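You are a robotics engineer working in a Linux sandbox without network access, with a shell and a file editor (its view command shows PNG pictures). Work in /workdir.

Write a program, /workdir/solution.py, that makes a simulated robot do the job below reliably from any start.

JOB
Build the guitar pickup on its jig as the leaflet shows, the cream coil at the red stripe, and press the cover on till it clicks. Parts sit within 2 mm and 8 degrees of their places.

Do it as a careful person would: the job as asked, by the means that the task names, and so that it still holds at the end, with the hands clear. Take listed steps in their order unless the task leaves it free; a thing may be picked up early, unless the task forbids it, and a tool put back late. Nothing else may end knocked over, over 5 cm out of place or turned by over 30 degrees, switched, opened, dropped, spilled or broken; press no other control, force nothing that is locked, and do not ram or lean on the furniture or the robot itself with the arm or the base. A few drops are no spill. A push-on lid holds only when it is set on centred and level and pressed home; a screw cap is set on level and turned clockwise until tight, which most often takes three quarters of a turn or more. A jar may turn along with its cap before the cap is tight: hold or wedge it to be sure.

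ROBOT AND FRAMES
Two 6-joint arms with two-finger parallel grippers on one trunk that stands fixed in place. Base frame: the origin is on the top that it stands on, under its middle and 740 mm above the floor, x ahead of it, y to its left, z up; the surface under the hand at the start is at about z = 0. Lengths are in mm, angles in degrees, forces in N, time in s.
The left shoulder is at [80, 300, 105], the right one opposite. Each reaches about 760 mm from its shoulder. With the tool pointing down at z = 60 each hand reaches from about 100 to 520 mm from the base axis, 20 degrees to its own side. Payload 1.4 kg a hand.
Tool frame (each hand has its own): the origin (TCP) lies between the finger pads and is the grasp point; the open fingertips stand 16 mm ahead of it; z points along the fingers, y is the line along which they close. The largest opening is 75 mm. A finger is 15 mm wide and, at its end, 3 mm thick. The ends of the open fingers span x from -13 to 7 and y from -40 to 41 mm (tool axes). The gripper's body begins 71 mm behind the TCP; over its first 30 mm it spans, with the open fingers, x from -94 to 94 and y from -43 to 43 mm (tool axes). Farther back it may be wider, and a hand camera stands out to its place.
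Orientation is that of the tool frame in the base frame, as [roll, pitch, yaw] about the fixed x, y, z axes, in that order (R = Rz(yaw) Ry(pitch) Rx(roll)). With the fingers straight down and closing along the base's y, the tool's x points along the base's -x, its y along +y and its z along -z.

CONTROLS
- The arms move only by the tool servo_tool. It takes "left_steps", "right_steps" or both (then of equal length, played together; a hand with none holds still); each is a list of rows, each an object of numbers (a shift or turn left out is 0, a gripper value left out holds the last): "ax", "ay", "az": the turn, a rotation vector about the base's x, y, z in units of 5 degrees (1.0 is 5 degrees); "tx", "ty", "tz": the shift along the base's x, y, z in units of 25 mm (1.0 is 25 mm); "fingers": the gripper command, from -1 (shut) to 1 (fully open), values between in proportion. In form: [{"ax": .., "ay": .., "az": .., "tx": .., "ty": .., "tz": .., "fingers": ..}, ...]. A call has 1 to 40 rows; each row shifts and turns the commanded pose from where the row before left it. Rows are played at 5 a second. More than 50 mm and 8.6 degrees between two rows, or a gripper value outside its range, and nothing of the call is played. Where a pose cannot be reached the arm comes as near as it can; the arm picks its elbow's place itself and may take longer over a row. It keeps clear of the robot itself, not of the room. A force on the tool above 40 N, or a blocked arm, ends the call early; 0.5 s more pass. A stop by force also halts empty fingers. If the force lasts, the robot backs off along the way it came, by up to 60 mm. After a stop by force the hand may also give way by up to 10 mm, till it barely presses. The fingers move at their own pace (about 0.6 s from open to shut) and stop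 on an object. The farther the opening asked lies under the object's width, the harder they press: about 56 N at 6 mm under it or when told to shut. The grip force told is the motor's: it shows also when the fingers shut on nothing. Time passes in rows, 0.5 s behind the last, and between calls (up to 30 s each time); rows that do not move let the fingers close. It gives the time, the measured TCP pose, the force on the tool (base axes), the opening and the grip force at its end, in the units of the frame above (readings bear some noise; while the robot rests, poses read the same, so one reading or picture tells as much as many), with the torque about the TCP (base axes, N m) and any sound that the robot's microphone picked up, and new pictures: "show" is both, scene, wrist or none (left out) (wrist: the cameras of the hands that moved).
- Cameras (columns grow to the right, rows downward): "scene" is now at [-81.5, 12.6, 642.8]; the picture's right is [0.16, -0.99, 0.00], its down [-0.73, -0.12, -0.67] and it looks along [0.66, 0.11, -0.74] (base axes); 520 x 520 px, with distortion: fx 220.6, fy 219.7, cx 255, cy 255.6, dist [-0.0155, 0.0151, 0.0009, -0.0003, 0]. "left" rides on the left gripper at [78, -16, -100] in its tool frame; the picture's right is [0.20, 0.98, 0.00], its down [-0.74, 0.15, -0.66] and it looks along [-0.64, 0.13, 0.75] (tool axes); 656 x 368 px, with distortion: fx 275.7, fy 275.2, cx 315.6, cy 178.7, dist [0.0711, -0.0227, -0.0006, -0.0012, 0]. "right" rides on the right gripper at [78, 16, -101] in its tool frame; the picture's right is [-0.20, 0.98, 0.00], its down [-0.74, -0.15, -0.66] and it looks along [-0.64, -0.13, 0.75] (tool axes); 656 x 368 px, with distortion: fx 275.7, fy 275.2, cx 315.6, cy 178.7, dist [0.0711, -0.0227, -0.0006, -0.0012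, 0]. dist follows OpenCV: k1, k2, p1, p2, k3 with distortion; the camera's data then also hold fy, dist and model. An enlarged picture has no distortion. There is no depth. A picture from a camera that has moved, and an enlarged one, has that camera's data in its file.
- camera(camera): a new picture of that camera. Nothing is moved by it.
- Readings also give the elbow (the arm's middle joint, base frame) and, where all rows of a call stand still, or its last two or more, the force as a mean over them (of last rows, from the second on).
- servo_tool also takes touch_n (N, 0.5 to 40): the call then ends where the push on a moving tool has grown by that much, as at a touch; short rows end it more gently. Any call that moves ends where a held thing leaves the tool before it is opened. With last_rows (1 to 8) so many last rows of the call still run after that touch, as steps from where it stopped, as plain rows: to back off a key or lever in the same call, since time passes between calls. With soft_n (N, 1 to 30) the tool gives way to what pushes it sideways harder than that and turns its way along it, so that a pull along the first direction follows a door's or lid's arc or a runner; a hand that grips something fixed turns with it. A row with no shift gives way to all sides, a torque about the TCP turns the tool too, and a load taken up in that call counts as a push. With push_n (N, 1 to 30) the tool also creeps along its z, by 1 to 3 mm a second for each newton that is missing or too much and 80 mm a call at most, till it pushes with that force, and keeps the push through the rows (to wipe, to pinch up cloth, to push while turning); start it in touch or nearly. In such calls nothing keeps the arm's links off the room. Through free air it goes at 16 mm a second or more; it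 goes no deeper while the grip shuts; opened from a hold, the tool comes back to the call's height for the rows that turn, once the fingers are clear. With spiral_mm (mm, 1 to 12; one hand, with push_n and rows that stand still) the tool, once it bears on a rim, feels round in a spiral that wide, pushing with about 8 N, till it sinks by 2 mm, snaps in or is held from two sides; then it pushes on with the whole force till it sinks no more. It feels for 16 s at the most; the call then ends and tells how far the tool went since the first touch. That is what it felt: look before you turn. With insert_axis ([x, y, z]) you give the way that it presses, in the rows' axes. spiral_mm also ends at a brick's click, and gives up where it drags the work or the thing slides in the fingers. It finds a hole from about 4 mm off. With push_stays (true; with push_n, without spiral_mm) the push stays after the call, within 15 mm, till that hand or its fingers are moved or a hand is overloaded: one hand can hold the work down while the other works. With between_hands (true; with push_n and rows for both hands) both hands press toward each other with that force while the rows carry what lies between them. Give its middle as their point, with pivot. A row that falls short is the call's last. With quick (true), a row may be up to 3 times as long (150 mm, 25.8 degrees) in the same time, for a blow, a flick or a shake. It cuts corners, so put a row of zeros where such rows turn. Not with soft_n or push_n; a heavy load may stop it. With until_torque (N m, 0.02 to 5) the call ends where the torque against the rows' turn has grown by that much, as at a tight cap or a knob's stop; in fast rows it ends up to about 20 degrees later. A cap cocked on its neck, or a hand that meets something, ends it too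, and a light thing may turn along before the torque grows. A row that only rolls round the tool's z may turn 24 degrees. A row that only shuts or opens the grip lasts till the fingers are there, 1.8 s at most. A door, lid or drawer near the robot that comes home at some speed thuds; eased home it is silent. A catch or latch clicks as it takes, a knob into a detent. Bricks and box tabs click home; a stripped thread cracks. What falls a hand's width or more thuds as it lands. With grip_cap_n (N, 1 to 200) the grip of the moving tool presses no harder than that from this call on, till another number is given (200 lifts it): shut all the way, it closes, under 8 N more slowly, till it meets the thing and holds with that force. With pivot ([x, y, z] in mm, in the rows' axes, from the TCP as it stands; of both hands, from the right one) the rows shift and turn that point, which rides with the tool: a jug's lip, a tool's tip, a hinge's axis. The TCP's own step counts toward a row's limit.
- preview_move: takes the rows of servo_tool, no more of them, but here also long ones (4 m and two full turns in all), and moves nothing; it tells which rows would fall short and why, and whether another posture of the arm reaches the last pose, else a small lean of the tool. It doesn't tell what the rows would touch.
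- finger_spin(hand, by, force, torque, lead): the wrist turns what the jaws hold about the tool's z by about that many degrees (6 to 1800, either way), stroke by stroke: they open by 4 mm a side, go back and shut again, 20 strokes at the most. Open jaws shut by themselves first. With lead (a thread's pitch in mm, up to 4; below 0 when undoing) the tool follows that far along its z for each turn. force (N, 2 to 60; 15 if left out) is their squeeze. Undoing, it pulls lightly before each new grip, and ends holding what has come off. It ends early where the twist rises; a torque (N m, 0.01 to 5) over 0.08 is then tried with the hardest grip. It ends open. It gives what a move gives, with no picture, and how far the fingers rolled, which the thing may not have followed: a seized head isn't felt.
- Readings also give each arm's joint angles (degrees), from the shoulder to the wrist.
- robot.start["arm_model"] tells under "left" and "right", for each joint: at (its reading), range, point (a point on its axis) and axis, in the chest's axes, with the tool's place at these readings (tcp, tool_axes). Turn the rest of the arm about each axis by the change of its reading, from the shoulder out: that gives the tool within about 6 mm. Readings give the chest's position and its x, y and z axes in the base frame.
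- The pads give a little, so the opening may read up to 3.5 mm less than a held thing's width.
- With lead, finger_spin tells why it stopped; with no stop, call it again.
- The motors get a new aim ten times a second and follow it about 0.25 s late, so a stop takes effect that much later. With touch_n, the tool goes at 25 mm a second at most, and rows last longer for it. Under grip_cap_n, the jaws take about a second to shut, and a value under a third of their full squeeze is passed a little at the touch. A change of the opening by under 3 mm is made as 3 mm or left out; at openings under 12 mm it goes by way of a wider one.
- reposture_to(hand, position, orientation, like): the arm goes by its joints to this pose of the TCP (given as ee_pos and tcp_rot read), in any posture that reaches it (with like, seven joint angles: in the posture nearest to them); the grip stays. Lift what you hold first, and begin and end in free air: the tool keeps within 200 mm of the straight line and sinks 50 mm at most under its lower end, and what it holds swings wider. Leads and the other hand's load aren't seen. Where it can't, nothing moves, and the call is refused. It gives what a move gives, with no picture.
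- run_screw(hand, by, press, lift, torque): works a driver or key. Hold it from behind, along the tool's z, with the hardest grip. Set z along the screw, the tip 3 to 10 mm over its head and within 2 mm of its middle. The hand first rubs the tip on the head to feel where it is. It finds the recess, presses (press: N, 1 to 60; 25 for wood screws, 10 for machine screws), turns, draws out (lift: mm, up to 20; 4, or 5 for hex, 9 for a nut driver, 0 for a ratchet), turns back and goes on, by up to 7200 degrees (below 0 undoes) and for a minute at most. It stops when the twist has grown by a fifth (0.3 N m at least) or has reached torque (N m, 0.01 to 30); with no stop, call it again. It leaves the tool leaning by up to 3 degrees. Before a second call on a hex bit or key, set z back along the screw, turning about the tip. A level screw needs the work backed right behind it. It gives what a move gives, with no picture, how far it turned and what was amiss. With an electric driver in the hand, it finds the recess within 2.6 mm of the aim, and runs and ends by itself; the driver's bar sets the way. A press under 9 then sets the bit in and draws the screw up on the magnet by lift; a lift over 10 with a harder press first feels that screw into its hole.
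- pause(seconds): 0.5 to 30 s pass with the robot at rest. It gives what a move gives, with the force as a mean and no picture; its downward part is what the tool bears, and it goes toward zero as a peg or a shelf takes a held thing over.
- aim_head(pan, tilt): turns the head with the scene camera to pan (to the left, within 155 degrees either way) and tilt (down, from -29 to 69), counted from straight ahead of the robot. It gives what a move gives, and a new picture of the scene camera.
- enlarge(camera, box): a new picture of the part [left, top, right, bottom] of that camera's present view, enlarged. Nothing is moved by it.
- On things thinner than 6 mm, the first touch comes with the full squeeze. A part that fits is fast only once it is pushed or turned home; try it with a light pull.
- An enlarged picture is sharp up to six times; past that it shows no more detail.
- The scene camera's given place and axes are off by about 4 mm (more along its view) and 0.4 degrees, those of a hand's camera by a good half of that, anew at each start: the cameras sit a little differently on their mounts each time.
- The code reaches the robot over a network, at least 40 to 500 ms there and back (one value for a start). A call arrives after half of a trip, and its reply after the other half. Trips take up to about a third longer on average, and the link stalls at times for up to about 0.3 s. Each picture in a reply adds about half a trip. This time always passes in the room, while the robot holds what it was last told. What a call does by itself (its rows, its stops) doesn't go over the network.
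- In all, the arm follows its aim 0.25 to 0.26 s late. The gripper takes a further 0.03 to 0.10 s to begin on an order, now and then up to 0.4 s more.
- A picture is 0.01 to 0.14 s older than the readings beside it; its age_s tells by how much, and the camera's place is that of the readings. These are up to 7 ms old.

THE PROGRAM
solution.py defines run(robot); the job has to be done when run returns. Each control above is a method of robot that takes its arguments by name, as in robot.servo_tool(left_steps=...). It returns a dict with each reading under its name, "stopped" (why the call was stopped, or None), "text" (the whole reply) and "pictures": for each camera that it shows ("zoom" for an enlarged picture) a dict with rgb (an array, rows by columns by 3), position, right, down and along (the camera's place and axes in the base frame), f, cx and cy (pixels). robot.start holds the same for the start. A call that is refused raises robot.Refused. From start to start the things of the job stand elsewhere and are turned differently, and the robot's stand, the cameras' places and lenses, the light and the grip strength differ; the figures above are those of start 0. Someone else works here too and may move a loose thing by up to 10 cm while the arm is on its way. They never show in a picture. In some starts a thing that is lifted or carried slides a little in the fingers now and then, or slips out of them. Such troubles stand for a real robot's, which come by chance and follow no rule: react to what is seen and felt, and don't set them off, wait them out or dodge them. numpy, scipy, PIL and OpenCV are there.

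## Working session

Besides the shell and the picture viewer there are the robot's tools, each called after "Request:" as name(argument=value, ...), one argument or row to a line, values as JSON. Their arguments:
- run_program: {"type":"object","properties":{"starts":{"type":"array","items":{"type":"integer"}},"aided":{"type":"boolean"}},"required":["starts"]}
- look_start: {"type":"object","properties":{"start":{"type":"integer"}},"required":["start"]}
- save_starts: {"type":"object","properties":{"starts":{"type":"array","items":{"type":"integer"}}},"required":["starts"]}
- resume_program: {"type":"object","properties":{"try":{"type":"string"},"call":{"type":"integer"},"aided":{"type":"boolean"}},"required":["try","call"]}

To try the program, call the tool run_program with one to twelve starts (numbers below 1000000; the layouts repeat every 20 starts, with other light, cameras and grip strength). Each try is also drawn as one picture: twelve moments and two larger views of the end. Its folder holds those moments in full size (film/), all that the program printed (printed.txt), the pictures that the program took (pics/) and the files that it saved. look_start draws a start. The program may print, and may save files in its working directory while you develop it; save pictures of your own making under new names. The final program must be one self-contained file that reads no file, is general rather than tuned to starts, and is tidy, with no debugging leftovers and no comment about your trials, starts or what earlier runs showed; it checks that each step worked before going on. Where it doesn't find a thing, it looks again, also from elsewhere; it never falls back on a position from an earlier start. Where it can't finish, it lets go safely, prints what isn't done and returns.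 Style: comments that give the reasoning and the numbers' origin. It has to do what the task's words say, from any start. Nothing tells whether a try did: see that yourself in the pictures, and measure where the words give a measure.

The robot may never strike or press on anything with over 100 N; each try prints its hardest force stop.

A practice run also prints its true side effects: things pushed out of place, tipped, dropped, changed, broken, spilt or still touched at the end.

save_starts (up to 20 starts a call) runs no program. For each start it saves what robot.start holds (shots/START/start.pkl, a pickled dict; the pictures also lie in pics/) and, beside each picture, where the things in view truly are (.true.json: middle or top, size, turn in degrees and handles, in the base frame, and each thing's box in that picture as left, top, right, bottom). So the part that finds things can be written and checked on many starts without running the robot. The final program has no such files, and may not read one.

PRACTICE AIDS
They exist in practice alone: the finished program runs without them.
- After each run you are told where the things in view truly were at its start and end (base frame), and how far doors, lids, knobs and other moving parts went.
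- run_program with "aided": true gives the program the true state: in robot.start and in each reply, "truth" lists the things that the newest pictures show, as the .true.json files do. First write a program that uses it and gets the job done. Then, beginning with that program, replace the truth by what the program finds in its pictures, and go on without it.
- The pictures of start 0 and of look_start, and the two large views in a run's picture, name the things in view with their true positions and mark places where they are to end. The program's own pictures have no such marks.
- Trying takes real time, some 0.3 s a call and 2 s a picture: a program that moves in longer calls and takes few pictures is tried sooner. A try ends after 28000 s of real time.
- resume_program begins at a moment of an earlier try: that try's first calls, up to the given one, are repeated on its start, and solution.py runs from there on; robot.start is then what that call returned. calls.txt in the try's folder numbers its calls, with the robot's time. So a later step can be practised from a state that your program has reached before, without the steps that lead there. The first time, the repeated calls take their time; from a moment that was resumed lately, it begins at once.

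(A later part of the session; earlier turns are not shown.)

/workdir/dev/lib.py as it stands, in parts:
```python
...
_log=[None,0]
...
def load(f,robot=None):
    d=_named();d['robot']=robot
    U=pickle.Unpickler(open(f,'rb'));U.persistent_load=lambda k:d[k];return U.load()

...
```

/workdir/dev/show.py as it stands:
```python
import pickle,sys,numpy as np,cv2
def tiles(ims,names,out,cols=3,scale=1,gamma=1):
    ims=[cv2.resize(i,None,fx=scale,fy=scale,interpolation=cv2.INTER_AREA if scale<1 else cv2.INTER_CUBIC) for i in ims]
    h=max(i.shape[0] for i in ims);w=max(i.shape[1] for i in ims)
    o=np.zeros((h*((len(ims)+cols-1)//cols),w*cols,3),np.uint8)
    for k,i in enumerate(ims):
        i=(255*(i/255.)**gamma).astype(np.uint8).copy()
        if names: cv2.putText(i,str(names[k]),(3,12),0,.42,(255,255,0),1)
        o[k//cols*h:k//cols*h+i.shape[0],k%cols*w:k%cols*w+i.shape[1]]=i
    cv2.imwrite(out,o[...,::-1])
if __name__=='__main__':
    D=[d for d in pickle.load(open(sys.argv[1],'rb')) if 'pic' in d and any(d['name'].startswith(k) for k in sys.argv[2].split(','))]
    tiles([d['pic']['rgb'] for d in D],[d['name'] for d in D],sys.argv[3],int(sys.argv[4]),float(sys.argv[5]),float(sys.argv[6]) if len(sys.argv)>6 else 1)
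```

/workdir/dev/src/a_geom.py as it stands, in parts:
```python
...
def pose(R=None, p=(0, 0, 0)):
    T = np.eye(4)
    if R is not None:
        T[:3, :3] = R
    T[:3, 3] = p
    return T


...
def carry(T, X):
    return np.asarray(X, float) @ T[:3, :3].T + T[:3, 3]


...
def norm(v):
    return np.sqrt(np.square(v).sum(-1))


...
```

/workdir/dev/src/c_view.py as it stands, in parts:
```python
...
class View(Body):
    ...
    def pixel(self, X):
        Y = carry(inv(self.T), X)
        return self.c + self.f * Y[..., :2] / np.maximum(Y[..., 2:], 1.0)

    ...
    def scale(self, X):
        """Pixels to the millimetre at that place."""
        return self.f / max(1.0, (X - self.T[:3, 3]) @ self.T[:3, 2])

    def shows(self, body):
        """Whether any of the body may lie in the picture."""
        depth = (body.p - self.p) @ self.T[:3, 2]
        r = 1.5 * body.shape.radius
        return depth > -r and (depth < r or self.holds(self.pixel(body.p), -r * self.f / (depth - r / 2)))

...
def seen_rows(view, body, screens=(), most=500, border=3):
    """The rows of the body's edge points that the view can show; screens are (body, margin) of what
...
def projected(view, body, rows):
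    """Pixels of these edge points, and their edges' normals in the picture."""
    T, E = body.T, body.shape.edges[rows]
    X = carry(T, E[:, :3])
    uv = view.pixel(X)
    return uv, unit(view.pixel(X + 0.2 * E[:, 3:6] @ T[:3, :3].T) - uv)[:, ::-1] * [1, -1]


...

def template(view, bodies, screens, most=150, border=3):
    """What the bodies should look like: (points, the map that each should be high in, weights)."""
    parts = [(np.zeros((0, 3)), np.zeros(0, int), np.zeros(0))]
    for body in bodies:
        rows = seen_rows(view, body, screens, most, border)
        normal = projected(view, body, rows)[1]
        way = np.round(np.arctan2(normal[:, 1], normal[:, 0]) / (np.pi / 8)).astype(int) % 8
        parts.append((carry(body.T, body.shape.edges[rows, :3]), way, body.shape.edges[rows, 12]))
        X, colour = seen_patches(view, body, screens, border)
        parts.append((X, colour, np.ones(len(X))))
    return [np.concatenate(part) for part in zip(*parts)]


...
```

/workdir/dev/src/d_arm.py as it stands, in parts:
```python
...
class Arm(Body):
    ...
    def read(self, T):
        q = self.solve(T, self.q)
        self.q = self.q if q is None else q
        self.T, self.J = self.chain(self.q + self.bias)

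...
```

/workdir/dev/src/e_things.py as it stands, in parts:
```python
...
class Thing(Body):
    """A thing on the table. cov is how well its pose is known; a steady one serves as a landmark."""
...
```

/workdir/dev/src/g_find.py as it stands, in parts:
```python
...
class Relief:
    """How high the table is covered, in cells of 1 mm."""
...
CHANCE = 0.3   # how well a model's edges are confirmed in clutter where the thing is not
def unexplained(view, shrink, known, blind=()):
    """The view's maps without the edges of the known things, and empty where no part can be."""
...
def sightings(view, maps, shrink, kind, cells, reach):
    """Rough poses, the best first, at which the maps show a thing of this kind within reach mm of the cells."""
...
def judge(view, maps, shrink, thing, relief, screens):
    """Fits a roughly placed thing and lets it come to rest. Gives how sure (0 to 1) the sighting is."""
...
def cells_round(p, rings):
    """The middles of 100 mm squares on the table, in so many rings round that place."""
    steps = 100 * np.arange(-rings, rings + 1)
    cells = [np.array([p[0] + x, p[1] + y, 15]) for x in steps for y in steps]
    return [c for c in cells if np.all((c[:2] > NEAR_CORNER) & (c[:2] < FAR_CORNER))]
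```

```bash
cd /workdir; cat dev/src/g_find.py; cat dev/t_find.py; cat dev/lib.py
```

```text
# ---------------------------------------------------------------- finding things

NEAR_CORNER, FAR_CORNER = np.array([60, -560]), np.array([540, 560])   # the table before both hands


def overhead(views, scale=1.75):
    """Pictures taken from one place, joined and redrawn as if the camera looked straight down on the
    table, at scale pixels to the millimetre: as many as the scene camera has when enlarged six times."""
    eye = views[0].p
    size = np.round((FAR_CORNER - NEAR_CORNER)[::-1] * scale).astype(int)
    f, c, R = scale * eye[2], (FAR_CORNER - eye[:2])[::-1] * scale, np.c_[-EY, -EX, -EZ]
    total = np.zeros((size[1], size[0], 4), np.float32)
    for view in views:
        H = matrix(view.f, view.c) @ view.T[:3, :3].T @ R @ np.linalg.inv(matrix(f, c))
        # Each picture fades out toward its border, so that seams make no edges.
        u, v = (np.minimum(np.arange(n), np.arange(n)[::-1]).clip(0, 25).astype(np.float32) for n in view.size)
        weighted = np.dstack([view.rgb, np.ones_like(view.rgb[..., 0])]) * np.outer(v, u)[..., None]
        total += cv2.warpPerspective(weighted, H, tuple(size), flags=cv2.INTER_CUBIC | cv2.WARP_INVERSE_MAP)
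    top = View(dict(rgb=(total[..., :3] / np.maximum(total[..., 3:], 1)).round().clip(0, 255), f=f, cx=c[0], cy=c[1],
                    position=eye, right=R[:, 0], down=R[:, 1], along=R[:, 2]))
    top.foreign = grown(total[..., 3] < 1, 4)
    return top


def matrix(f, c):
    return np.array([[f, 0, c[0]], [0, f, c[1]], [0, 0, 1]])


def grown(mask, by):
    return cv2.dilate(mask.astype(np.uint8), cv2.getStructuringElement(cv2.MORPH_ELLIPSE, (2 * int(by) + 1,) * 2))


def blobs(mask, least):
    """The pixels (column, row) of each connected part of the mask with more than least of them, largest first."""
    n, labels, stats, _ = cv2.connectedComponentsWithStats(mask.astype(np.uint8))
    area = stats[:, cv2.CC_STAT_AREA]
    return [np.argwhere(labels == k)[:, ::-1] for k in np.argsort(-area) if k and area[k] > least]


class Relief:
    """How high the table is covered, in cells of 1 mm."""

    def __init__(self, bodies=()):
        self.heights = np.zeros(FAR_CORNER - NEAR_CORNER, np.float32)
        tops = [carry(body.T, corners) for body in bodies for _, _, corners in body.shape.solids]
        for X in sorted(tops, key=lambda X: X[:, 2].max()):
            self.cover(X, X[:, 2].max())
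        # What stands right at a wall is not to count as standing on it.
        self.heights = cv2.erode(self.heights, np.ones((3, 3)))

    def cover(self, X, height):
        outline = cv2.convexHull(np.round((X[:, :2] - NEAR_CORNER)[:, ::-1]).astype(np.int32))
        cv2.fillConvexPoly(self.heights, outline, float(height))

    def over(self, X):
        """The points' heights over what lies under them."""
        cell = np.round(X[..., :2] - NEAR_CORNER).astype(int).clip(0, np.array(self.heights.shape) - 1)
        return X[..., 2] - self.heights[cell[..., 0], cell[..., 1]]

    def landings(self, body, eye):
        """The poses along the line of sight at which the body rests on something, the highest first."""
        X = body.skin()
        way = (eye - body.p) / (eye - body.p)[2]
        lifts = np.arange(56, -0.1, -0.5) - X[:, 2].min()
        gaps = self.over(X + lifts[:, None, None] * way).min(1)
        runs = itertools.groupby(range(len(gaps)), lambda k: abs(gaps[k]) < 0.8)
        best = [min(run, key=lambda k: abs(gaps[k])) for close, run in runs if close]
        return [nudged(body.T, np.r_[(lifts[k] - gaps[k]) * way, 0, 0, 0]) for k in best]

    def bears(self, body):
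        """Whether the body's middle lies over or between the places where it touches something; a tilted
        body needs a prop as well."""
        X = body.skin()
        slack = 0.6 + 0.06 * body.shape.radius   # what an error of 3.5 degrees makes
        touching = np.min([self.over(X + d) for d in circle(2.5, 0, n=6)], axis=0) < slack
        if not touching.any() or not lies_flat(body.T) and np.ptp(X[touching, 2]) < slack + 1:
            return False
        hull = cv2.convexHull(X[touching, :2].astype(np.float32))
        return cv2.pointPolygonTest(hull, tuple(body.p[:2].tolist()), True) > -slack / 2


CHANCE = 0.3   # how well a model's edges are confirmed in clutter where the thing is not


def unexplained(view, shrink, known, blind=()):
    """The view's maps without the edges of the known things, and empty where no part can be."""
    maps = view.maps(shrink, blind)
    screens = [(body, 0.2) for body in known]
    X, which, _ = template(view, [body for body in known if view.shows(body)], screens, 3000)
    u, v = np.round((view.pixel(X) + 0.5) / shrink - 0.5).astype(int).clip(0, np.array(maps.shape[:0:-1]) - 1).T
    for k in range(8):
        mask, alike = np.zeros(maps.shape[1:], np.uint8), (which < 8) & ((which - k + 1) % 8 < 3)
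        mask[v[alike], u[alike]] = 1
        mask = grown(mask, max(2, 1.7 * view.scale(X[0]) / shrink) if len(X) else 0) > 0
        maps[k][mask] = np.minimum(maps[k][mask], CHANCE)
    maps[:, cv2.resize(view.foreign, maps.shape[:0:-1], interpolation=cv2.INTER_NEAREST) > 0] = 0
    return maps


def sightings(view, maps, shrink, kind, cells, reach):
    """Rough poses, the best first, at which the maps show a thing of this kind within reach mm of the cells."""
    out, body = [], Body(np.eye(4), kind.shape)
    for centre in cells:
        r = reach * view.scale(centre)
        scores = []
        for R in kind.rests:
            body.T = pose(R, centre)
            X, which, weight = template(view, [body], (), 70, -r)
            scores.append(shift_scores(maps, view.pixel(X), which, weight, r, shrink))
        scores = np.array(scores)
        for score, u, v in peaks(scores.max(0), 60, 0.2):
            p = view.on_level(view.pixel(centre) + shrink * (np.array([u, v]) - scores.shape[1] // 2), centre[2])
            out.append((score, pose(kind.rests[scores[:, v, u].argmax()], p)))
    kept = []
    for score, T in sorted(out, key=lambda sighting: -sighting[0]):
        # One thing makes many peaks: the best few stand for it.
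        apart = norm(np.reshape([other[:3, 3] for other in kept], (-1, 3)) - T[:3, 3])
        if apart.min(initial=99) > 3 and (apart < 1.3 * kind.shape.radius).sum() < (2 if kind is POLE else 4):
            kept.append(T)
    return kept


def lies_flat(T):
    return np.abs(T[2, :3]).max() > np.cos(np.radians(3))


def levelled(R):
    """R, tipped till the axis that is nearest to upright is quite so."""
    up = R[:, np.abs(R[2]).argmax()]
    up = up * np.sign(up[2])
    return turn(unit(cross(up, EZ)) * angle(up, EZ)) @ R


def judge(view, maps, shrink, thing, relief, screens):
    """Fits a roughly placed thing and lets it come to rest. Gives how sure (0 to 1) the sighting is."""
    flat = lies_flat(thing.T)
    cov = spread(2, 0.2 if flat else 8, 4, 0.3)
    Fit({thing: cov}, [(view, thing, ())], (5, 4, 3, 2.5) if flat else (7, 6, 5, 4, 3, 2.5))
    whole, best = template(view, [thing], (), 200)[2].sum(), (0.0, thing.T)
    for thing.T in relief.landings(thing, view.p):
        fit = Fit({thing: cov}, [(view, thing, screens)], (3, 2.5, 2))
        X, which, weight = template(view, [thing], screens, 200)
        fresh = shift_scores(maps, view.pixel(X), which, weight, 0, shrink).item()
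        # What is hidden tells nothing either way. A tilted pose is rarer, and freer to fit by chance.
        sure = CHANCE + ((fit.share[thing] + fresh) / 2 - CHANCE) * weight.sum() / (whole + 1e-6)
        sure -= (0 if flat else 0.08 if thing.kind is POLE else 0.02) + 0.2 * (not relief.bears(thing))
        log('     ', thing.p, thing.T[2, :3], '%.2f %.2f %.2f' % (fit.share[thing], fresh, weight.sum() / (whole + 1e-6)), relief.bears(thing), '%.2f' % sure) if os.environ.get('V') else 0  #D
        best = max(best, (sure, thing.T), key=lambda b: b[0])
    thing.T = best[1]
    return best[0]


def colour_of(view, thing, screens):
    """Cream or black for a coil, silver or gold for a pole, and the measure that it was told by."""
    if thing.kind is BOBBIN:
        side = np.sign((view.p - thing.p) @ thing.T[:3, 2])
        X = carry(thing.T, stadium(60, 11.5, 5.6 * side))
        value = np.median(view.colours(view.pixel(X)).mean(1)) / np.median(view.image[::8, ::8].mean(2))
        return "cream" if value > 0.75 else "black", value
    if thing.kind is POLE:
        up = thing.T[2, 2]
        X = circle(0.9, 9 * np.sign(up), n=8) if abs(up) > 0.7 else np.vstack([circle(1.3, z, n=6) for z in range(-7, 8)])
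        X = carry(thing.T, X)
        shown = ~hidden(view, X, [screen for screen in screens if screen[0] is not thing])
        value = np.median(tints(view.colours(view.pixel(X[shown] if shown.any() else X)))[1])
        return "gold" if value > 0.55 else "silver", value
    return None, 0.0


def detect(view, kind, cells, reach, known, most, clutter, blind=()):
    """Up to most things of that kind near the cells, as (how sure, thing), the surest first."""
    shrink = max(1, round(np.median([view.scale(c) for c in cells]) * (0.55 if kind is POLE else 1.1)))
    maps, relief = unexplained(view, shrink, known, blind), Relief(known)
    screens = [(body, 0.2) for body in list(known) + list(blind) if view.shows(body)]
    found = []
    for T in sightings(view, maps, shrink, kind, cells, reach)[:3 * most + 9]:
        # A standing pole looks much like one that lies along the line of sight.
        away = unit((T[:3, 3] - view.p) * [1, 1, 0])
        ways = [T[:3, :3]]
        for R in [levelled(T[:3, :3])] + [np.eye(3), np.c_[EZ, cross(away, EZ), away]] * (kind is POLE):
            ways += [R] * all(abs(R[:, 2] @ other[:, 2]) < 0.995 for other in ways)
        for R in ways:
            thing = Thing(kind, pose(R, T[:3, 3]))
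            sure = judge(view, maps, shrink, thing, relief, screens)
            # A plug's pin looks like a pole, but has its plug at one end.
            if kind is not POLE or clutter.over(carry(thing.T, np.outer([-11, 0, 11], EZ)) * [1, 1, 0]).min() >= 0:
                found.append((sure, thing))
    out, taken = [], view.cover((), 2)
    for sure, thing in sorted(found, key=lambda f: -f[0]):
        mask = view.cover([thing], 2)
        if len(out) < most and (mask & taken).sum() < 0.2 * mask.sum():
            out.append((sure, thing))
            taken |= mask
    return out


def find_fixtures(top):
    """The jig and the two boards. They lie flat on the table, which also sets the camera's height and tilt."""
    maps, out = top.maps(5), []
    cells = [np.array([300, y, 0.0]) for y in (-345, -115, 115, 345)]
    for kind in (JIG, POLE_BOARD, COIL_BOARD):
        thing = Thing(kind, sightings(top, maps, 5, kind, cells, 150)[0], steady=True)
        fit = seek(top, thing, spread(5, 0.01, 4, 0.01), [thing], ())
        if agreement(top, [thing], (), fit) > 0.55:
            out.append(thing)
            maps[:, top.cover([thing], 5) > 0] = 0
    free = {thing: spread(3, 0.01, 2, 0.01) for thing in out} | {top: spread(0.01, 0.4, 0.01, 5)}
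    fit = Fit(free, [(top, thing, ()) for thing in out], (4, 3, 2.5, 2, 2))
    log('fixtures', shares(fit), offset(top.T, top.told))  #D
    return out


def find_leaflet(view):
    """The leaflet as a slab: the brightest large patch, whose lower edge stands on the table."""
    light = view.image.min(2)
    X = view.on_level(np.moveaxis(np.indices(light.shape)[::-1], 0, -1), 0)
    ahead = (X[..., 0] > 300) & (np.abs(X[..., 1]) < 0.5 * X[..., 0] + 250) & (X[..., 0] < 1400)
    for uv in blobs(ahead & (light > 0.8 * np.percentile(light[ahead], 93)), 2000)[:1]:
        hull = view.on_level(cv2.convexHull(uv.astype(np.int32))[:, 0], 0)
        a, b = (hull[(hull[:, 0] + k * hull[:, 1] / 2).argmin()] for k in SIGNS)
        # It is 420 by 297 mm and leans back by 25 degrees; a little less is on the safe side.
        foot, head = (rect(60, norm(b - a) + 8, z, x=27 + 0.42 * z) for z in (0, 280))
        return [Body(at(*(a + b) / 2, np.degrees(np.arctan2(*(b - a)[[1, 0]])) - 90), Shape(9).body(foot, head, weight=0))]
    return []


def find_clutter(top, fixtures):
    """The leads (9 mm high) and the tray (26 mm): long patches of strong red, blue or yellow."""
    a, b = tints(top.image)
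    relief, scale = Relief(), top.scale(np.zeros(3))
    mask = np.zeros(a.shape, np.float32)
    free = (top.foreign | grown(top.cover(fixtures), 3)) == 0
    # Gold and copper are yellow too, but no part is over 90 mm long.
    for colour, least in ((a - b > 0.7, 30), (b < -0.35, 30), ((b > 1.0) & (a < 0.5), 100)):
        colour &= free
        for uv in blobs(grown(colour, 4 * scale), 300 * scale ** 2):
            if max(cv2.minAreaRect(uv.astype(np.float32))[1]) > least * scale:
                uv = uv[colour[uv[:, 1], uv[:, 0]]]
                mask[uv[:, 1], uv[:, 0]] = 26 if len(uv) > 3000 * scale ** 2 else 9
    top.foreign |= grown(mask > 0, 2.5 * scale)
    cells = np.moveaxis(np.indices(relief.heights.shape), 0, -1) + NEAR_CORNER
    relief.heights = top.colours(top.pixel(np.dstack([cells, relief.heights])), cv2.dilate(mask, np.ones((9, 9))))[..., 0]
    return relief


def robot_bases():
    """Each arm's foot plate and column, with room for its upper arm."""
    shape = Shape(9).block(80, 200, 0, 10, weight=0).body(circle(48, 0, n=10), circle(48, 135, n=10), weight=0)
    return [Body(at(60, 300 * side), shape) for side in SIGNS]


def upper_arms():
    return [Body(at(65, 318 * side), Shape(9).body(circle(40, 90, n=10), circle(40, 400, n=10), weight=0)) for side in SIGNS]


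def cells_round(p, rings):
    """The middles of 100 mm squares on the table, in so many rings round that place."""
    steps = 100 * np.arange(-rings, rings + 1)
    cells = [np.array([p[0] + x, p[1] + y, 15]) for x in steps for y in steps]
    return [c for c in cells if np.all((c[:2] > NEAR_CORNER) & (c[:2] < FAR_CORNER))]
import sys; sys.path.insert(0,'/workdir/dev')
from lib import *
import lib
from multiprocessing import Pool
cv2.setNumThreads(1)
def one(s):
    sc,tl,tr=survey_data(s);t=time.time();o=[];seen=[]
    top=overhead(tl)
    F=find_fixtures(top);L=find_leaflet(sc)
    top.foreign|=grown(top.cover(L+robot_bases()+upper_arms()),3)
    C=find_clutter(top,F)
    known=list(F)
    def rep(name,res,key):
        for sure,th in res:
            c=[x for x in tr if key in x['name'] and 'board' not in x['name']];d=[norm(th.p[:2]-off[:2]-x['centre'][:2]) for x in c];x=c[int(np.argmin(d))]
            e=th.p-off-x['centre'];col,val=colour_of(top,th,[(b,.2) for b in known]);tilt=np.degrees(np.arccos(min(1,abs(th.T[2,2]))))
            bad=norm(e)>4 or (col and col not in x['name']) or abs(tilt-min(x['tilt'],180-x['tilt']))>6
            if bad and sure<.33: continue
            if not bad: seen.append(x)
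            o.append('%s%s%.2f'%('!' if bad else '',name,sure)+('/%.2f'%val if col and (bad or .3<val<.8 and name=='') else '')+(str(e.round().astype(int)).replace(' ',',').replace(',,',',')+'t%d/%d'%(tilt,x['tilt']) if bad else ''))
    pl=[x for x in tr if 'baseplate' in x['name']][0]['centre'];off=carry(F[2].T,[-40,45,29])-pl;off[2]=0
    maps=unexplained(top,2,known);rel=Relief(known);scr=[(b,.2) for b in known]
    for kind,p,key in ((BASEPLATE,(-40,45,28.8),'basepl'),(MAGNET,(45,45,23),'magnet'),(SPACER,(45,-5,23),'spacer'),(SPACER,(45,-50,23),'spacer')):
        th=Thing(kind,F[2].T@at(*p));rep(key[0],[(judge(top,maps,2,th,rel,scr),th)],key);known.append(th)
    t1=time.time()
    res=detect(top,BOBBIN,cells_round(F[2].p,1),55,known,3,C);rep('B',res,'bobbin');known+=[x[1] for x in res[:2]]
    tray=[x for x in tr if 'tray' in x['name']][0]['centre'];off=F[1].p-np.array([tray[0]+40,tray[1]+307,0])
    res=detect(top,COVER,cells_round(F[1].p,1),55,known,2,C);rep('C',res,'cover');known+=[x[1] for x in res[:1]];t2=time.time()
    res=detect(top,POLE,cells_round(F[1].p,1),55,known,14,C);rep('',res,'pole piece');known+=[x[1] for x in res if x[0]>.33]
    cv2.imwrite(f'/tmp/f{s}.png',draw(top,known[3:],[(b,.2) for b in known])[...,::-1]);save((top,known,L,C,tr),f'/tmp/top{s}.pkl',None)
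    o.append('MISS '+str([(x['name'][0],int(x['centre'][0]-F[1].p[0]),int(x['centre'][1]-F[1].p[1]),int(x['centre'][2])) for x in tr if ('pole piece' in x['name'] and 'board' not in x['name'] or 'bobbin' in x['name'] or 'cover' in x['name']) and x not in seen]).replace(' ',''))
    return '%d %s | %.0f %.0f'%(s,' '.join(o),t2-t1,time.time()-t2)
if __name__=='__main__':
    with Pool(2) as P:
        for r in P.imap(one,[int(a) for a in sys.argv[1:]] or range(20)): print(r,flush=True)
import glob,os,pickle,json,time,sys
_d=os.path.dirname(os.path.abspath(__file__))
for _f in sorted(glob.glob(_d+'/src/*.py')): exec(compile(open(_f).read(),_f,'exec'))
np.set_printoptions(precision=2,suppress=True,linewidth=170)
sys.path.insert(0,_d)
from show import tiles
def loadpic(f):
    p=json.load(open(f[:-4]+'.json'));p['rgb']=cv2.imread(f)[...,::-1];return p
def draw(view,bodies,screens=(),up=1,gamma=.75,im=None):
    if im is None:
        im=cv2.resize(view.rgb,None,fx=up,fy=up,interpolation=cv2.INTER_CUBIC);im=(255*(im/255.)**gamma).astype(np.uint8)
    C=[(0,255,0),(255,0,255),(0,255,255),(255,255,0),(255,80,0),(80,120,255)]
    for k,b in enumerate(bodies):
        rows,uv,n=seen_edges(view,b,screens,most=3000)
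        for u,v in np.round((uv+.5)*up-.5).astype(int): im[v,u]=C[k%6]; im[v,min(u+1,im.shape[1]-1)]=C[k%6]
    return im
def rd(S,h): return pose(Rotation.from_euler('xyz',S[h+'_tcp_rot'],degrees=True).as_matrix(),S[h+'_ee_pos'])
_log=[None,0]
def log(*a):
    if _log[0] is None: _log[0]=open('log.txt','w')
    print(*a,file=_log[0],flush=True)
def shares(fit): return ' '.join('%s %.2f/%d'%(nm(b),fit.share[b],n) for b,n in fit.count.items() if n>=1)
def nm(b): return [k for k,v in globals().items() if isinstance(v,Kind) and v is getattr(b,'kind',0)][0].lower() if hasattr(b,'kind') else 'finger'
def freeze(job,*rest):
    import io;f=io.BytesIO();save((job,)+rest,f,job.robot);return f.getvalue()
def snap(view,bodies,screens,state=None,fit=None):
    if not os.environ.get('NOSNAP'):
        os.makedirs('o',exist_ok=True);_log[1]+=1
        cv2.imwrite('o/%03d.jpg'%_log[1],draw(view,bodies,screens)[...,::-1],[1,92]);log('      snap',_log[1])
        if state and (view.f<350 or sum(fit.share[b]*n for b,n in fit.count.items())<.5*sum(fit.count.values())) and len(glob.glob('o/*.pkl'))<70: open('o/%03d.pkl'%_log[1],'wb').write(state)
def from_truth(start,jig_xy):
    L=json.load(open(glob.glob(f'/workdir/runs/00[34]_start{start}/truth.json')[0]));out=[Thing(JIG,at(*jig_xy,0,-90),steady=True),Thing(POLE_BOARD,at(jig_xy[0]+5,jig_xy[1]-205,0,-90),steady=True)]
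    for t in L:
        n=t['name'];c=t['centre']
        for key,kind in (('baseplate',BASEPLATE),('magnet',MAGNET),('spacer',SPACER),('bobbin',BOBBIN),('cover',COVER),('pole',POLE),('coil parts',COIL_BOARD)):
            if key in n:
                T=at(*c,t['yaw'])
                if kind is POLE and t['tilt']>80: T=T@pose(turn([90,0,0]));T[2,3]=14.4 if c[2]>8 else 2.4
                if kind is COIL_BOARD: T[2,3]=0
                if kind is BOBBIN: T[2,3]=17.5 if c[2]>12 else 5.5
                out.append(Thing(kind,T,n.split()[0] if kind in(BOBBIN,POLE) else None,kind is COIL_BOARD))
    return out
class Counting:
    def __init__(s,r): s.r=r;s.n=0;s.start=r.start;s.Refused=r.Refused;s.t=0
    def __getattr__(s,k):
        def f(**a):
            s.n+=1;r=getattr(s.r,k)(**a);s.t=r.get('t',s.t);s.last=r;return r
        return f
def _named():
    d={k:v for k,v in globals().items() if isinstance(v,(Kind,))}
    d.update({k+'.shape':v.shape for k,v in list(d.items())});d.update({'F%d'%k:f for k,f in enumerate(FINGERS)});d['PALM']=PALM;return d
def save(obj,f,robot):
    ids={id(v):k for k,v in _named().items()};ids[id(robot) if robot is not None else 0]="robot"
    P=pickle.Pickler(open(f,'wb') if isinstance(f,str) else f);P.persistent_id=lambda o:ids.get(id(o));P.dump(obj)
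def load(f,robot=None):
    d=_named();d['robot']=robot
    U=pickle.Unpickler(open(f,'rb'));U.persistent_load=lambda k:d[k];return U.load()

def _vget(s): return {k:v for k,v in s.__dict__.items() if k not in('image','maps')}
def _vset(s,d): s.__dict__.update(d);s.image=cv2.GaussianBlur(s.rgb.astype(np.float32),(0,0),.7)
View.__getstate__=_vget;View.__setstate__=_vset
def survey_data(s):
    d=pickle.load(open(glob.glob(f'/workdir/runs/02[34]_start{s}/survey.pkl')[0],'rb'))
    return View(d['scene']),[View(p) for p in d['tiles']],d['truth']
```

```bash
cd /workdir; cat dev/src/h_job.py; cat solution.py; cat lg.sh ov.py
```

```text
# ---------------------------------------------------------------- the work

SAFE = 72.0     # travelling height of the hand's lowest point: the finished pickup stands 51 mm high
# The joints that may take up an error, the finest first: the wrist's have short levers and little play.
TEAMS = ([YAW], [PITCH], [PITCH, YAW], [PITCH, YAW, ROLL], [ELBOW, PITCH, YAW, ROLL], [BASE, PITCH, YAW, ROLL],
         [BASE, ELBOW, PITCH, YAW, ROLL])


class Trouble(Exception):
    """A step did not work; the table has to be looked over before the next try."""


class Course:
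    """A frame that rides on the tool and the frame in the room that it is to meet, both from poses().

    span is the lever with which an error in yaw counts, 0 for a round thing."""

    def __init__(self, arm, poses, span):
        self.arm, self.poses, self.span = arm, poses, span

    def height(self):
        link, goal = self.poses()
        return (self.arm.T @ link)[2, 3] - goal[2, 3]

    def rise(self):
        link, goal = self.poses()
        q = self.arm.q + self.arm.bias
        end = self.arm.solve(goal @ inv(link), q)
        return self.arm.rise(q if end is None else end, link)

    def crossing(self, height):
        """The true joint angles at which the way down passes that height over the goal."""
        link, goal = self.poses()
        q, v = self.arm.q + self.arm.bias, self.rise()
        for _ in range(3):
            q = q - v * ((self.arm.chain(q)[0] @ link)[2, 3] - goal[2, 3] - height)
        return q

    def go(self, height, **how):
        return self.arm.nudge(self.crossing(height) - self.arm.q - self.arm.bias, together=True, **how)

    def correction(self, aim, play, slant):
        """(miss, joint steps that mend it). The miss is 1 at play mm aside or slant degrees of tilt."""
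        link, goal = self.poses()
        T, J = self.arm.chain(self.crossing(aim))
        J = np.r_[J[:3] + np.radians(cross(J[3:].T, T[:3, :3] @ link[:3, 3])).T, J[3:]]
        along = J @ self.rise()
        W = np.array([1 / play, 1 / play, 0, 1 / slant, 1 / slant, np.radians(self.span) / play])
        e = offset(goal, T @ link)
        if not self.span:
            e[3:] = np.degrees(cross((T @ link)[:3, 2], goal[:3, 2]))
        A, b = W[:, None] * (J - np.outer(along, J[2]) / along[2]), W * e
        for team in TEAMS:
            dq = np.zeros(6)
            dq[team] = np.linalg.solve(A[:, team].T @ A[:, team] + 0.01 * np.eye(len(team)), A[:, team].T @ b)
            left = b - A @ dq
            if norm(left[[0, 1, 5]]) < 0.55 and norm(left[3:5]) < 0.85:
                break
        miss = max(norm(b[[0, 1, 5]]), norm(b[3:5]))
        log('   error', e[[0, 1, 3, 4, 5]], 'h %.1f miss %.2f' % (self.height(), miss))  #D
        return miss, np.where(np.abs(dq) * norm(A.T) > 0.15, dq, 0)


class Job:
    def __init__(self, robot):
        self.robot = robot
        self.arms = [Arm(robot, hand) for hand in ("left", "right")]
        self.things, self.walls = [], []

    def bodies(self):
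        """All that stands in a hand's way."""
        return [thing for thing in self.things if thing.carrier is None] + self.walls

    # ------------------------------------------------------------ looking

    def look(self, arm, points, least=0, near=(), sought=None):
        """Takes a picture round the points, or a wide one, and corrects the held part, the arm and the
        near things by it. A sought thing, whose place is less sure, is searched for in it."""
        view = arm.picture(points, least)
        shown = [thing for thing in self.things if view.shows(thing)]
        screens = [(body, 0.7) for body in arm.fingers + [arm.palm]] + [(thing, 0.2) for thing in shown]
        state = freeze(self, arm, view, near, sought)  #D
        if arm.held:
            self.look_in_hand(arm, view, screens)
        marks = [thing for thing in shown if thing.steady] + list(near)
        # A board's corner alone leaves the distance open; the size of big parts settles it.
        extras = [thing for thing in shown if points is None and thing.carrier is None and thing not in marks
                  and thing.kind in (BASEPLATE, BOBBIN, COVER) and view.sees(thing.p)][:3]
        free = {thing: thing.cov for thing in list(near) + extras}
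        priors, cov = {body: body.T for body in [arm, *shown]}, arm.J @ arm.doubt @ arm.J.T
        fit = seek(view, arm, cov, marks + extras, screens, free)
        if sought:
            seek(view, sought, sought.cov + spread(1.5, 0.5), [sought], screens)
            fit = Fit({arm: cov, sought: sought.cov} | free, [(view, body, screens) for body in marks + [sought]],
                      (4, 3, 2.5, 2), priors)
        before = arm.bias  #D
        arm.trust(fit.cov[arm])
        log('   look', least, 'dbias', arm.bias - before, shares(fit), 'sd', np.sqrt(np.diag(fit.cov[arm]))[:3])  #D
        if points is None: log('   bias', arm.hand, arm.q.round(), arm.bias)  #D
        snap(view, list(fit.count) + ([arm.held] if arm.held else []), screens, state, fit)  #D
        for thing in extras:
            thing.T = priors[thing]
        if points is None:   # a wide picture can mistake edges that lie 2 mm apart
            arm.doubt += np.eye(6) * 0.25 ** 2
        return fit

    def look_in_hand(self, arm, view, screens):
        """Fits the held part close to where it was taken; where that fits worse than before, it has slid."""
        part, R = arm.held, both(arm.T[:3, :3])
        tight, loose = (R @ np.diag(np.square(sd)) @ R.T
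                        for sd in ([0.2, 0.15, 0.25, 1.0, 1.5, 1.0], [2.0, 0.3, 3.0, 2.0, 9.0, 2.0]))
        fit = Fit({part: tight}, [(view, part, screens)], priors={part: arm.T @ arm.taken})
        share, link = fit.share[part], part.link
        log('   held', offset(part.link, arm.taken), round(share, 2), int(fit.count[part]))  #D
        if share < 0.8 * part.share and part.kind is not POLE:
            fit = seek(view, part, loose, [part], screens)
            log('   SLID', offset(part.link, arm.taken), round(fit.share[part], 2), int(fit.count[part]))  #D
            if fit.share[part] > share + 0.08:
                arm.taken = part.link
            else:
                part.link = link

    # ------------------------------------------------------------ moving

    def outline(self, arm):
        """Points on the hand and on what it holds, in tool axes."""
        X = hand_points(max(arm.opening, 0))[0]
        return np.r_[X, carry(arm.held.link, arm.held.shape.corners)] if arm.held else X

    def lifted(self, arm, q, X):
        """These joint angles, with the hand raised till its lowest point is at the travelling height."""
        for _ in range(12):
            lack = SAFE - carry(arm.chain(q)[0], X)[:, 2].min()
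            if lack < 1:
                break
            q = q + min(lack, 15) * arm.rise(q)
        return q

    def travel(self, arm, goal, opening=None):
        """Goes up, over and down to these true joint angles."""
        X, start = self.outline(arm), arm.q + arm.bias
        a, b = self.lifted(arm, start, X), self.lifted(arm, goal, X)
        over = [self.lifted(arm, a + (b - a) * k / 4, X) for k in (1, 2, 3)]
        arm.follow([a, a] + over + [b, b, goal], opening)

    def park(self, arm):
        """Folds the arm and swings it outward, out of the scene camera's and the other arm's way."""
        goal = np.array([-75, 0, 100, 80, 90, 0])
        if np.abs(arm.q - goal).max() > 8:
            self.travel(arm, goal)

    def steer(self, course, hover, aim, play, slant, look):
        """Brings the course's way down true, hover mm over its goal. The readings guide the joints, but
        only a picture ends it."""
        arm, blind = course.arm, 1
        for _ in range(36):
            miss, dq = course.correction(aim, play, slant)
            height = course.height()
            placed = -1.5 < height - hover < 3.5
            if blind and (miss * play < 2.5 and placed or blind > 2):
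                look()
                blind = 0
                continue
            if miss < 1 and placed:
                return True
            blind += 1
            # The elbow raises or lowers the hand by 5 mm a degree, so it needs room underneath.
            room = 6 if dq[ELBOW] or miss * play > 4 else 0
            if height < hover - 1.5 + room / 2 or miss < 1:
                course.go(hover + 0.5 + room)
            else:
                climb = hover + 0.5 + room - height - arm.J[2] @ dq
                arm.nudge(dq + course.rise() * climb * (not -2.5 - room < climb < 1.5))
        return False

    # ------------------------------------------------------------ taking and placing

    def pick(self, part, goals):
        grip = plan(self.arms, part, goals, self.bodies())
        if grip is None:
            raise Trouble("no grip")
        arm = grip.arm
        log('grip', arm.hand, 'cost %.1f' % grip.cost, grip.width, grip.opening, 'tool', (part.T @ grip.link)[:3, 1:3].T.ravel())  #D
        for other in self.arms:
            if other is not arm:
                self.park(other)
        q = arm.posture(part.T @ grip.link)
        self.travel(arm, q + 30 * arm.rise(q, TIPS), grip.opening)
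        self.look(arm, None)

        def around():
            return np.r_[part.corners(), carry(part.T @ grip.link, [TIP * EZ])]

        before = part.T  #D
        fit = self.look(arm, around(), 280, sought=part)
        log('  found', offset(part.T, before), round(fit.share[part], 2), int(fit.count[part]))  #D
        part.cov = spread(0.5, 0.5, 0.7, 0.1)
        course = Course(arm, lambda: (TIPS, part.T @ grip.link @ TIPS), 25)

        def look():
            self.look(arm, around(), 280, [part])

        depth = part.corners()[:, 2].max() - course.poses()[1][2, 3]
        if not self.steer(course, depth + 7, 0, 0.9, 2.5, look):
            raise Trouble("the hand does not come over the part")
        for _ in range(4):
            course.go(-0.2)
            if abs(course.height() + 0.2) < 0.8:
                break
        look()
        course.correction(0, 1, 1)  #D
        reply = arm.grip(0)
        log('  closed', arm.opening, arm.squeeze, grip.width)  #D
        part.T = arm.T @ grip.settled(part, inv(arm.T) @ part.T)
        part.cov = spread(0.4, 1.0, 1.0, 0.2)
        part.share = self.look(arm, around(), 200, [part]).share[part]
        part.ride(arm)
        arm.held, arm.taken = part, part.link
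        log('  link', offset(part.link, inv(grip.link)))  #D
        return grip

    def place(self, grip, seat):
        arm = grip.arm
        part = arm.held
        best = best_place(arm, part.kind, inv(part.link), grip.width, seat.goals(), self.bodies())
        if best is None:
            raise Trouble("no way to set it down")
        _, goal, alike = best
        arm.taken = part.link = part.link @ inv(alike)
        drop = goal[2, 3] - seat.T[2, 3]
        foot = at(z=part.shape.corners[:, 2].min())
        course = Course(arm, lambda: (part.link @ foot, seat.T @ foot), 0 if part.kind is POLE else part.kind.half[0])
        self.travel(arm, self.lifted(arm, arm.posture(goal @ inv(part.link)), self.outline(arm)))
        near = [s.part for s in (seat.parent, seat.parent.parent) if s and not s.part.steady]
        self.look(arm, None, 0, near)

        def look(*more):
            return self.look(arm, np.r_[part.corners(), carry(seat.parent.part.T, rect(84, 36, 0))], 200, near, *more)

        if not self.steer(course, seat.hover, seat.aim, seat.play, 2.0 if part.kind is POLE else 1.3, look):
            raise Trouble("the part does not come over its place")
        if part.kind is COVER: raise Trouble('cover')  #D
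        course.go(drop - (0 if drop else 1.5), pace=0.4, learn=False)
        arm.doubt += np.eye(6) * 0.15 ** 2
        look()
        course.correction(drop, 1, 1)  #D
        arm.grip(min(OPEN, grip.width + 5))
        part.ride(None)
        arm.held = None
        part.T = seat.T
        part.cov = spread(0.4, 0.2, 0.5, 0.1)
        arm.nudge(22 * arm.rise(arm.q + arm.bias, TIPS), pace=1.2, together=True)
        look(part)
        log('  placed', offset(part.T, seat.T))  #D
        seat.part = part
import sys; sys.path.insert(0,'/workdir/dev')
from lib import *
def run(robot):
    job=Job(robot)
    for a in job.arms:
        q=a.q.copy();f=np.array([q[0],0,100,80,90,0.]);p=f.copy();p[0]=-75
        a.follow([f,f,p])
    r=robot.aim_head(pan=0,tilt=60);v=View(r['pictures']['scene']);T={}
    def tr(r):
        for t in r.get('truth',[]): T[(t['name'],tuple(t['centre']))]=t
    tr(r);pics=[]
    X=np.array([(x,y,0) for x in np.linspace(60,540,25) for y in np.linspace(-560,560,57)])
    uv=v.pixel(X);w=int(v.size[0]/6)+1
    for top in np.linspace(uv[:,1].min(),uv[:,1].max()-w,int(np.ceil(np.ptp(uv[:,1])/(w-6)))):
        u=uv[(uv[:,1]>=top)&(uv[:,1]<=top+w),0].clip(0,v.size[0])
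        for left in np.linspace(u.min(),u.max()-w,int(np.ceil((np.ptp(u)-6)/(w-6)))):
            z=robot.enlarge(camera='scene',box=[int(left),int(top),int(left)+w,int(top)+w]);tr(z);pics.append(z['pictures']['zoom'])
    pickle.dump(dict(scene=r['pictures']['scene'],tiles=pics,truth=list(T.values())),open('survey.pkl','wb'))
#!/bin/bash
# lg.sh run [grep -v pattern]
cat /workdir/runs/$1*/log.txt | grep -v "${2:-zzzz}" | sed 's/np.float64//g; s/  */ /g; s/\[ /[/g; s/ \]/]/g; s/0\.\([] ]\)/0\1/g' | awk '/^ snap/{printf " #%s",$2;next}{printf "\n%s",$0}'; echo
import sys,glob,cv2
sys.path.insert(0,'/workdir/dev')
from show import tiles
d=glob.glob('/workdir/runs/'+sys.argv[1]+'*')[0];ks=[int(k) for k in sys.argv[2].split(',')]
tiles([cv2.imread(f'{d}/o/{k:03d}.jpg')[...,::-1] for k in ks],ks,'/tmp/a.png',int(sys.argv[3]) if len(sys.argv)>3 else 2,float(sys.argv[4]) if len(sys.argv)>4 else 1)
```

```bash
cd /workdir; cat > /tmp/q.py <<'E'
import sys; sys.path.insert(0,'/workdir/dev')
from lib import *
for s in (0,1,4,6,10,12,17):
    top,known,L,C,tr=load(f'/tmp/top{s}.pkl')
    B=known[1]
    tray=[x for x in tr if 'tray' in x['name']][0]['centre'];off=B.p-np.array([tray[0]+40,tray[1]+307,0])
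    o=[]
    for x in tr:
        if 'pole piece' in x['name'] and 'board' not in x['name']:
            p=carry(inv(B.T),np.array(x['centre'])+off);o.append('%s(%d,%d,%d t%d)'%(x['name'][0],*p,x['tilt']))
    print(s,' '.join(o))
E
OMP_NUM_THREADS=1 python3 /tmp/q.py; OMP_NUM_THREADS=1 python3 dev/t_find.py 0 12
```

```text
0 g(83,91,8 t0) s(-84,4,21 t0) s(19,13,13 t90) s(-33,-74,21 t0) g(-42,-97,9 t0) g(-80,-81,21 t0) g(-107,-32,9 t0) s(70,-97,9 t0) s(46,-93,9 t0) s(90,-1,20 t0) g(79,52,20 t0) g(107,-36,8 t0)
1 s(97,55,8 t0) s(-81,95,8 t0) g(68,83,20 t0) g(-105,11,9 t0) s(-85,17,21 t0) s(119,-51,1 t90) s(106,0,8 t0) s(-46,31,20 t0) g(-20,-89,9 t0) g(54,27,20 t0) g(83,-87,9 t0) g(89,-19,20 t0)
4 g(-103,85,8 t0) g(-15,80,20 t0) g(-46,81,20 t0) s(-86,-82,21 t0) s(-106,53,1 t90) s(-59,40,20 t0) g(-21,5,20 t0) s(87,-61,21 t0) s(58,22,21 t0) s(108,-19,9 t0) g(11,12,20 t0)
6 s(40,91,8 t0) s(-91,89,9 t27) s(-60,73,20 t0) s(-104,59,2 t90) g(99,16,8 t0) g(56,39,20 t0) s(-65,-83,21 t0) g(-102,-34,9 t0) g(-12,-77,21 t0) g(-104,18,2 t90) s(75,3,20 t0) g(65,-80,21 t0)
10 s(67,28,20 t0) s(104,83,8 t0) g(36,30,20 t0) s(-104,-58,9 t0) s(35,-88,9 t0) s(16,8,20 t0) g(-46,-78,21 t0) g(-33,16,21 t0) s(102,-3,1 t90) g(73,4,20 t0) g(91,-91,8 t0) g(7,-95,9 t0)
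12 g(86,77,20 t0) s(-108,7,8 t0) g(-100,79,8 t0) g(-93,54,20 t0) g(-103,32,8 t0) s(-47,-77,21 t0) s(80,-73,21 t0) s(-11,-79,21 t0) g(88,-23,21 t0) s(101,-2,9 t0) s(85,-94,9 t0) g(90,-49,21 t0)
17 s(59,87,8 t0) s(101,85,8 t0) g(29,88,8 t0) g(-39,95,8 t0) s(-77,25,21 t0) s(18,6,20 t0) s(55,2,20 t0) s(-38,10,21 t0) g(77,35,20 t0) g(-70,76,21 t0) g(104,-51,8 t0) g(94,-94,1 t90)
0 b0.71 m0.80 s0.76 s0.76 B0.75 B0.59 !B0.51/0.72[-71,-33,29]t24/0 C0.84 !C0.41[-150,,28,,10]t89/0 0.83 0.83 0.81 0.80 0.78 0.75 0.63 0.62 !0.57/0.06[161,29,-19]t89/0 !0.56/1.27[10,-4,-7]t89/0 !0.53/0.08[158,51,-19]t89/0 !0.44/0.10[156,68,-19]t89/0 !0.37/0.48[,4,-2,0]t0/0 !0.36/0.09[,-7,-79,-12]t0/0 MISS [('g',91,-86,9),('s',13,-22,14),('s',-97,-74,9),('s',-93,-50,9)] | 5 2
12 b0.69 m0.83 s0.74 s0.74 B0.79 B0.76 !B0.38/1.13[,-3,-125,,0]t0/0 C0.77 !C0.39[-126,,12,,10]t89/0 0.83 0.83 0.74 0.72 0.64 0.61 0.58 0.58 0.55 !0.42/1.71[-8,5,6]t0/0 !0.40/0.32[,-1,-11,-7]t89/0 !0.39/0.30[,2,10,-7]t89/0 !0.36/0.33[-10,-38,30]t0/0 !0.36/0.32[,1,-12,-7]t89/0 MISS [('s',-74,50,21),('g',-21,-85,21),('s',-92,-82,9)] | 7 2
```

```bash
cd /workdir; python3 - <<'E'
import re
p='dev/src/g_find.py';s=open(p).read()
a=s.index('def unexplained');b=s.index('def sightings')
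s=s[:a]+'''def unexplained(view, shrink, known, blind=()):
    """The view's maps without the edges of the known things, and empty where no part can be."""
    maps = view.maps(shrink, blind)
    known = [body for body in known if view.shows(body)]
    masks = np.zeros((8,) + maps.shape[1:], np.uint8)
    for body in known:
        E = body.shape.edges[seen_rows(view, body, [(other, 0.2) for other in known], 3000)]
        ends = [view.pixel(carry(body.T, E[:, :3] + k * body.shape.step / 2 * E[:, 3:6])) for k in SIGNS]
        for _, _, corners in body.shape.solids:
            hull = cv2.convexHull(view.pixel(carry(body.T, corners)).astype(np.float32))[:, 0]
            ends = np.r_[ends[0], hull], np.r_[ends[1], np.roll(hull, 1, 0)]
        way = way_of((ends[1] - ends[0])[:, ::-1] * [1, -1])
        lines = np.round((np.stack(ends, 1).clip(-9999, 9999) + 0.5) / shrink - 0.5).astype(np.int32)
        for k, mask in enumerate(masks):
            cv2.polylines(mask, lines[(way - k + 1) % 8 < 3], False, 1, int(np.clip(2 * view.scale(body.p) / shrink, 3, 7)))
    maps[:8] = np.where(masks, np.minimum(maps[:8], CHANCE), maps[:8])
    maps[:, cv2.resize(view.foreign, maps.shape[:0:-1], interpolation=cv2.INTER_NEAREST) > 0] = 0
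    return maps


'''+s[b:]
open(p,'w').write(s)
p='dev/src/c_view.py';s=open(p).read()
s=s.replace('''        normal = projected(view, body, rows)[1]
        way = np.round(np.arctan2(normal[:, 1], normal[:, 0]) / (np.pi / 8)).astype(int) % 8
''','''        way = way_of(projected(view, body, rows)[1])
''').replace('''def template(view''','''def way_of(normal):
    """The edge map that shows edges with these normals."""
    return np.round(np.arctan2(normal[:, 1], normal[:, 0]) / (np.pi / 8)).astype(int) % 8


def template(view''')
open(p,'w').write(s)
E
cat > /tmp/q.py <<'E'
import sys; sys.path.insert(0,'/workdir/dev')
from lib import *
import lib
lib._log[0]=sys.stdout
s=int(sys.argv[1])
top,known,L,C,tr=load(f'/tmp/top{s}.pkl')
B=known[1];K=[k for k in known if k.kind is not POLE]
tray=[x for x in tr if 'tray' in x['name']][0]['centre'];off=B.p-np.array([tray[0]+40,tray[1]+307,0])
maps=unexplained(top,1,K);rel=Relief(K);scr=[(b,.2) for b in K]
S=sightings(top,maps,1,POLE,cells_round(B.p,1),55)
os.environ['V']='1'
for x in tr:
    if 'pole piece' in x['name'] and 'board' not in x['name']:
        p=np.array(x['centre'])+off
        if any(k.kind is POLE and norm(k.p-p)<3 for k in known): continue
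        d=[norm(top.pixel(T[:3,3])-top.pixel(p))/1.75 for T in S]
        print(x['name'],p,x['tilt'],x['yaw'],'rank',[(i,round(d[i],1)) for i in np.argsort(d)[:2]])
        T=S[int(np.argmin(d))];print(T[:3,2]);judge(top,maps,1,Thing(POLE,T),rel,scr)
        print(' from truth');judge(top,maps,1,Thing(POLE,pose(T[:3,:3] if x['tilt']>10 else np.eye(3),p)),rel,scr)
E
OMP_NUM_THREADS=1 python3 dev/t_find.py 0 12 | cut -c1-600;OMP_NUM_THREADS=1 python3 /tmp/q.py 0;OMP_NUM_THREADS=1 python3 /tmp/q.py 12
```

```text
0 b0.68 m0.76 s0.70 s0.69 B0.75 B0.58 !B0.51/0.72[-71,-33,29]t24/0 C0.84 0.83 0.83 0.81 0.80 0.78 0.75 0.65 0.62 0.60 !0.58/0.06[163,16,-19]t89/0 !0.56/1.27[10,-4,-7]t89/0 !0.53/0.08[158,51,-19]t89/0 0.51 !0.49/0.07[,5,34,13]t0/0 MISS [('g',91,-86,9),('s',13,-22,14)] | 5 3
12 b0.66 m0.79 s0.68 s0.69 B0.79 B0.76 C0.77 0.83 0.83 0.74 0.72 0.66 0.61 0.61 0.59 0.55 !0.47/1.38[,3,-1,-7]t89/0 !0.46/0.43[-6,39,-7]t89/0 !0.41/0.13[,5,-2,0]t30/0 !0.40/0.32[,-1,-11,-7]t89/0 !0.39/0.30[,2,10,-7]t89/0 MISS [('s',-74,50,21),('g',-21,-85,21),('s',-92,-82,9)] | 5 2
gold pole piece [ 397.34 -204.9     9.  ] 0 -20.0 rank [(np.int64(2), np.float64(4.9)), (np.int64(71), np.float64(5.2))]
[-0.39  0.23  0.89]
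      [ 399.93 -205.35    9.07] [-0.04  0.23  0.97] 0.85 0.79 0.97 False 0.52
 from truth
      [ 388.61 -200.62   21.  ] [0. 0. 1.] 0.72 0.65 1.01 True 0.69
      [ 398.33 -204.69    9.  ] [0. 0. 1.] 0.83 0.75 0.87 True 0.72
silver pole piece [ 319.34 -140.9    14.  ] 90 107.0 rank [(np.int64(6), np.float64(2.2)), (np.int64(4), np.float64(8.0))]
[0.23 0.39 0.89]
      [ 316.48 -138.29   20.73] [-0.06  0.48  0.88] 0.50 0.63 1.00 False 0.29
 from truth
      [ 309.48 -136.95   27.94] [-0.01  0.46  0.89] 0.46 0.51 0.99 False 0.20
      [ 313.63 -138.85   20.79] [-0.    0.47  0.88] 0.44 0.52 0.93 False 0.19
silver pole piece [225.43 -79.32  21.  ] 0 -119.0 rank [(np.int64(9), np.float64(5.4)), (np.int64(10), np.float64(10.5))]
[-0.39  0.23  0.89]
      [227.5  -79.08  27.58] [-0.14  0.45  0.88] 0.74 0.41 1.00 False 0.29
 from truth
      [226.36 -79.14  21.  ] [ 0. -0.  1.] 0.66 0.61 1.00 True 0.63
gold pole piece [ 278.43 -215.32   21.  ] 0 134.0 rank [(np.int64(11), np.float64(3.2)), (np.int64(13), np.float64(5.1))]
[-0.39  0.23  0.89]
      [ 275.67 -212.04   20.81] [0.02 0.42 0.91] 0.55 0.29 0.93 True 0.34
 from truth
      [ 278.64 -215.09   21.  ] [0. 0. 1.] 0.70 0.48 1.00 True 0.59
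silver pole piece [ 207.43 -212.32    9.  ] 0 -44.0 rank [(np.int64(16), np.float64(6.1)), (np.int64(25), np.float64(7.3))]
[-0.39  0.23  0.89]
      [ 212.02 -214.79    8.72] [0.03 0.5  0.86] 0.69 0.68 1.00 False 0.41
 from truth
      [ 207.6  -211.78    9.  ] [-0. -0.  1.] 0.56 0.40 1.00 True 0.48
```

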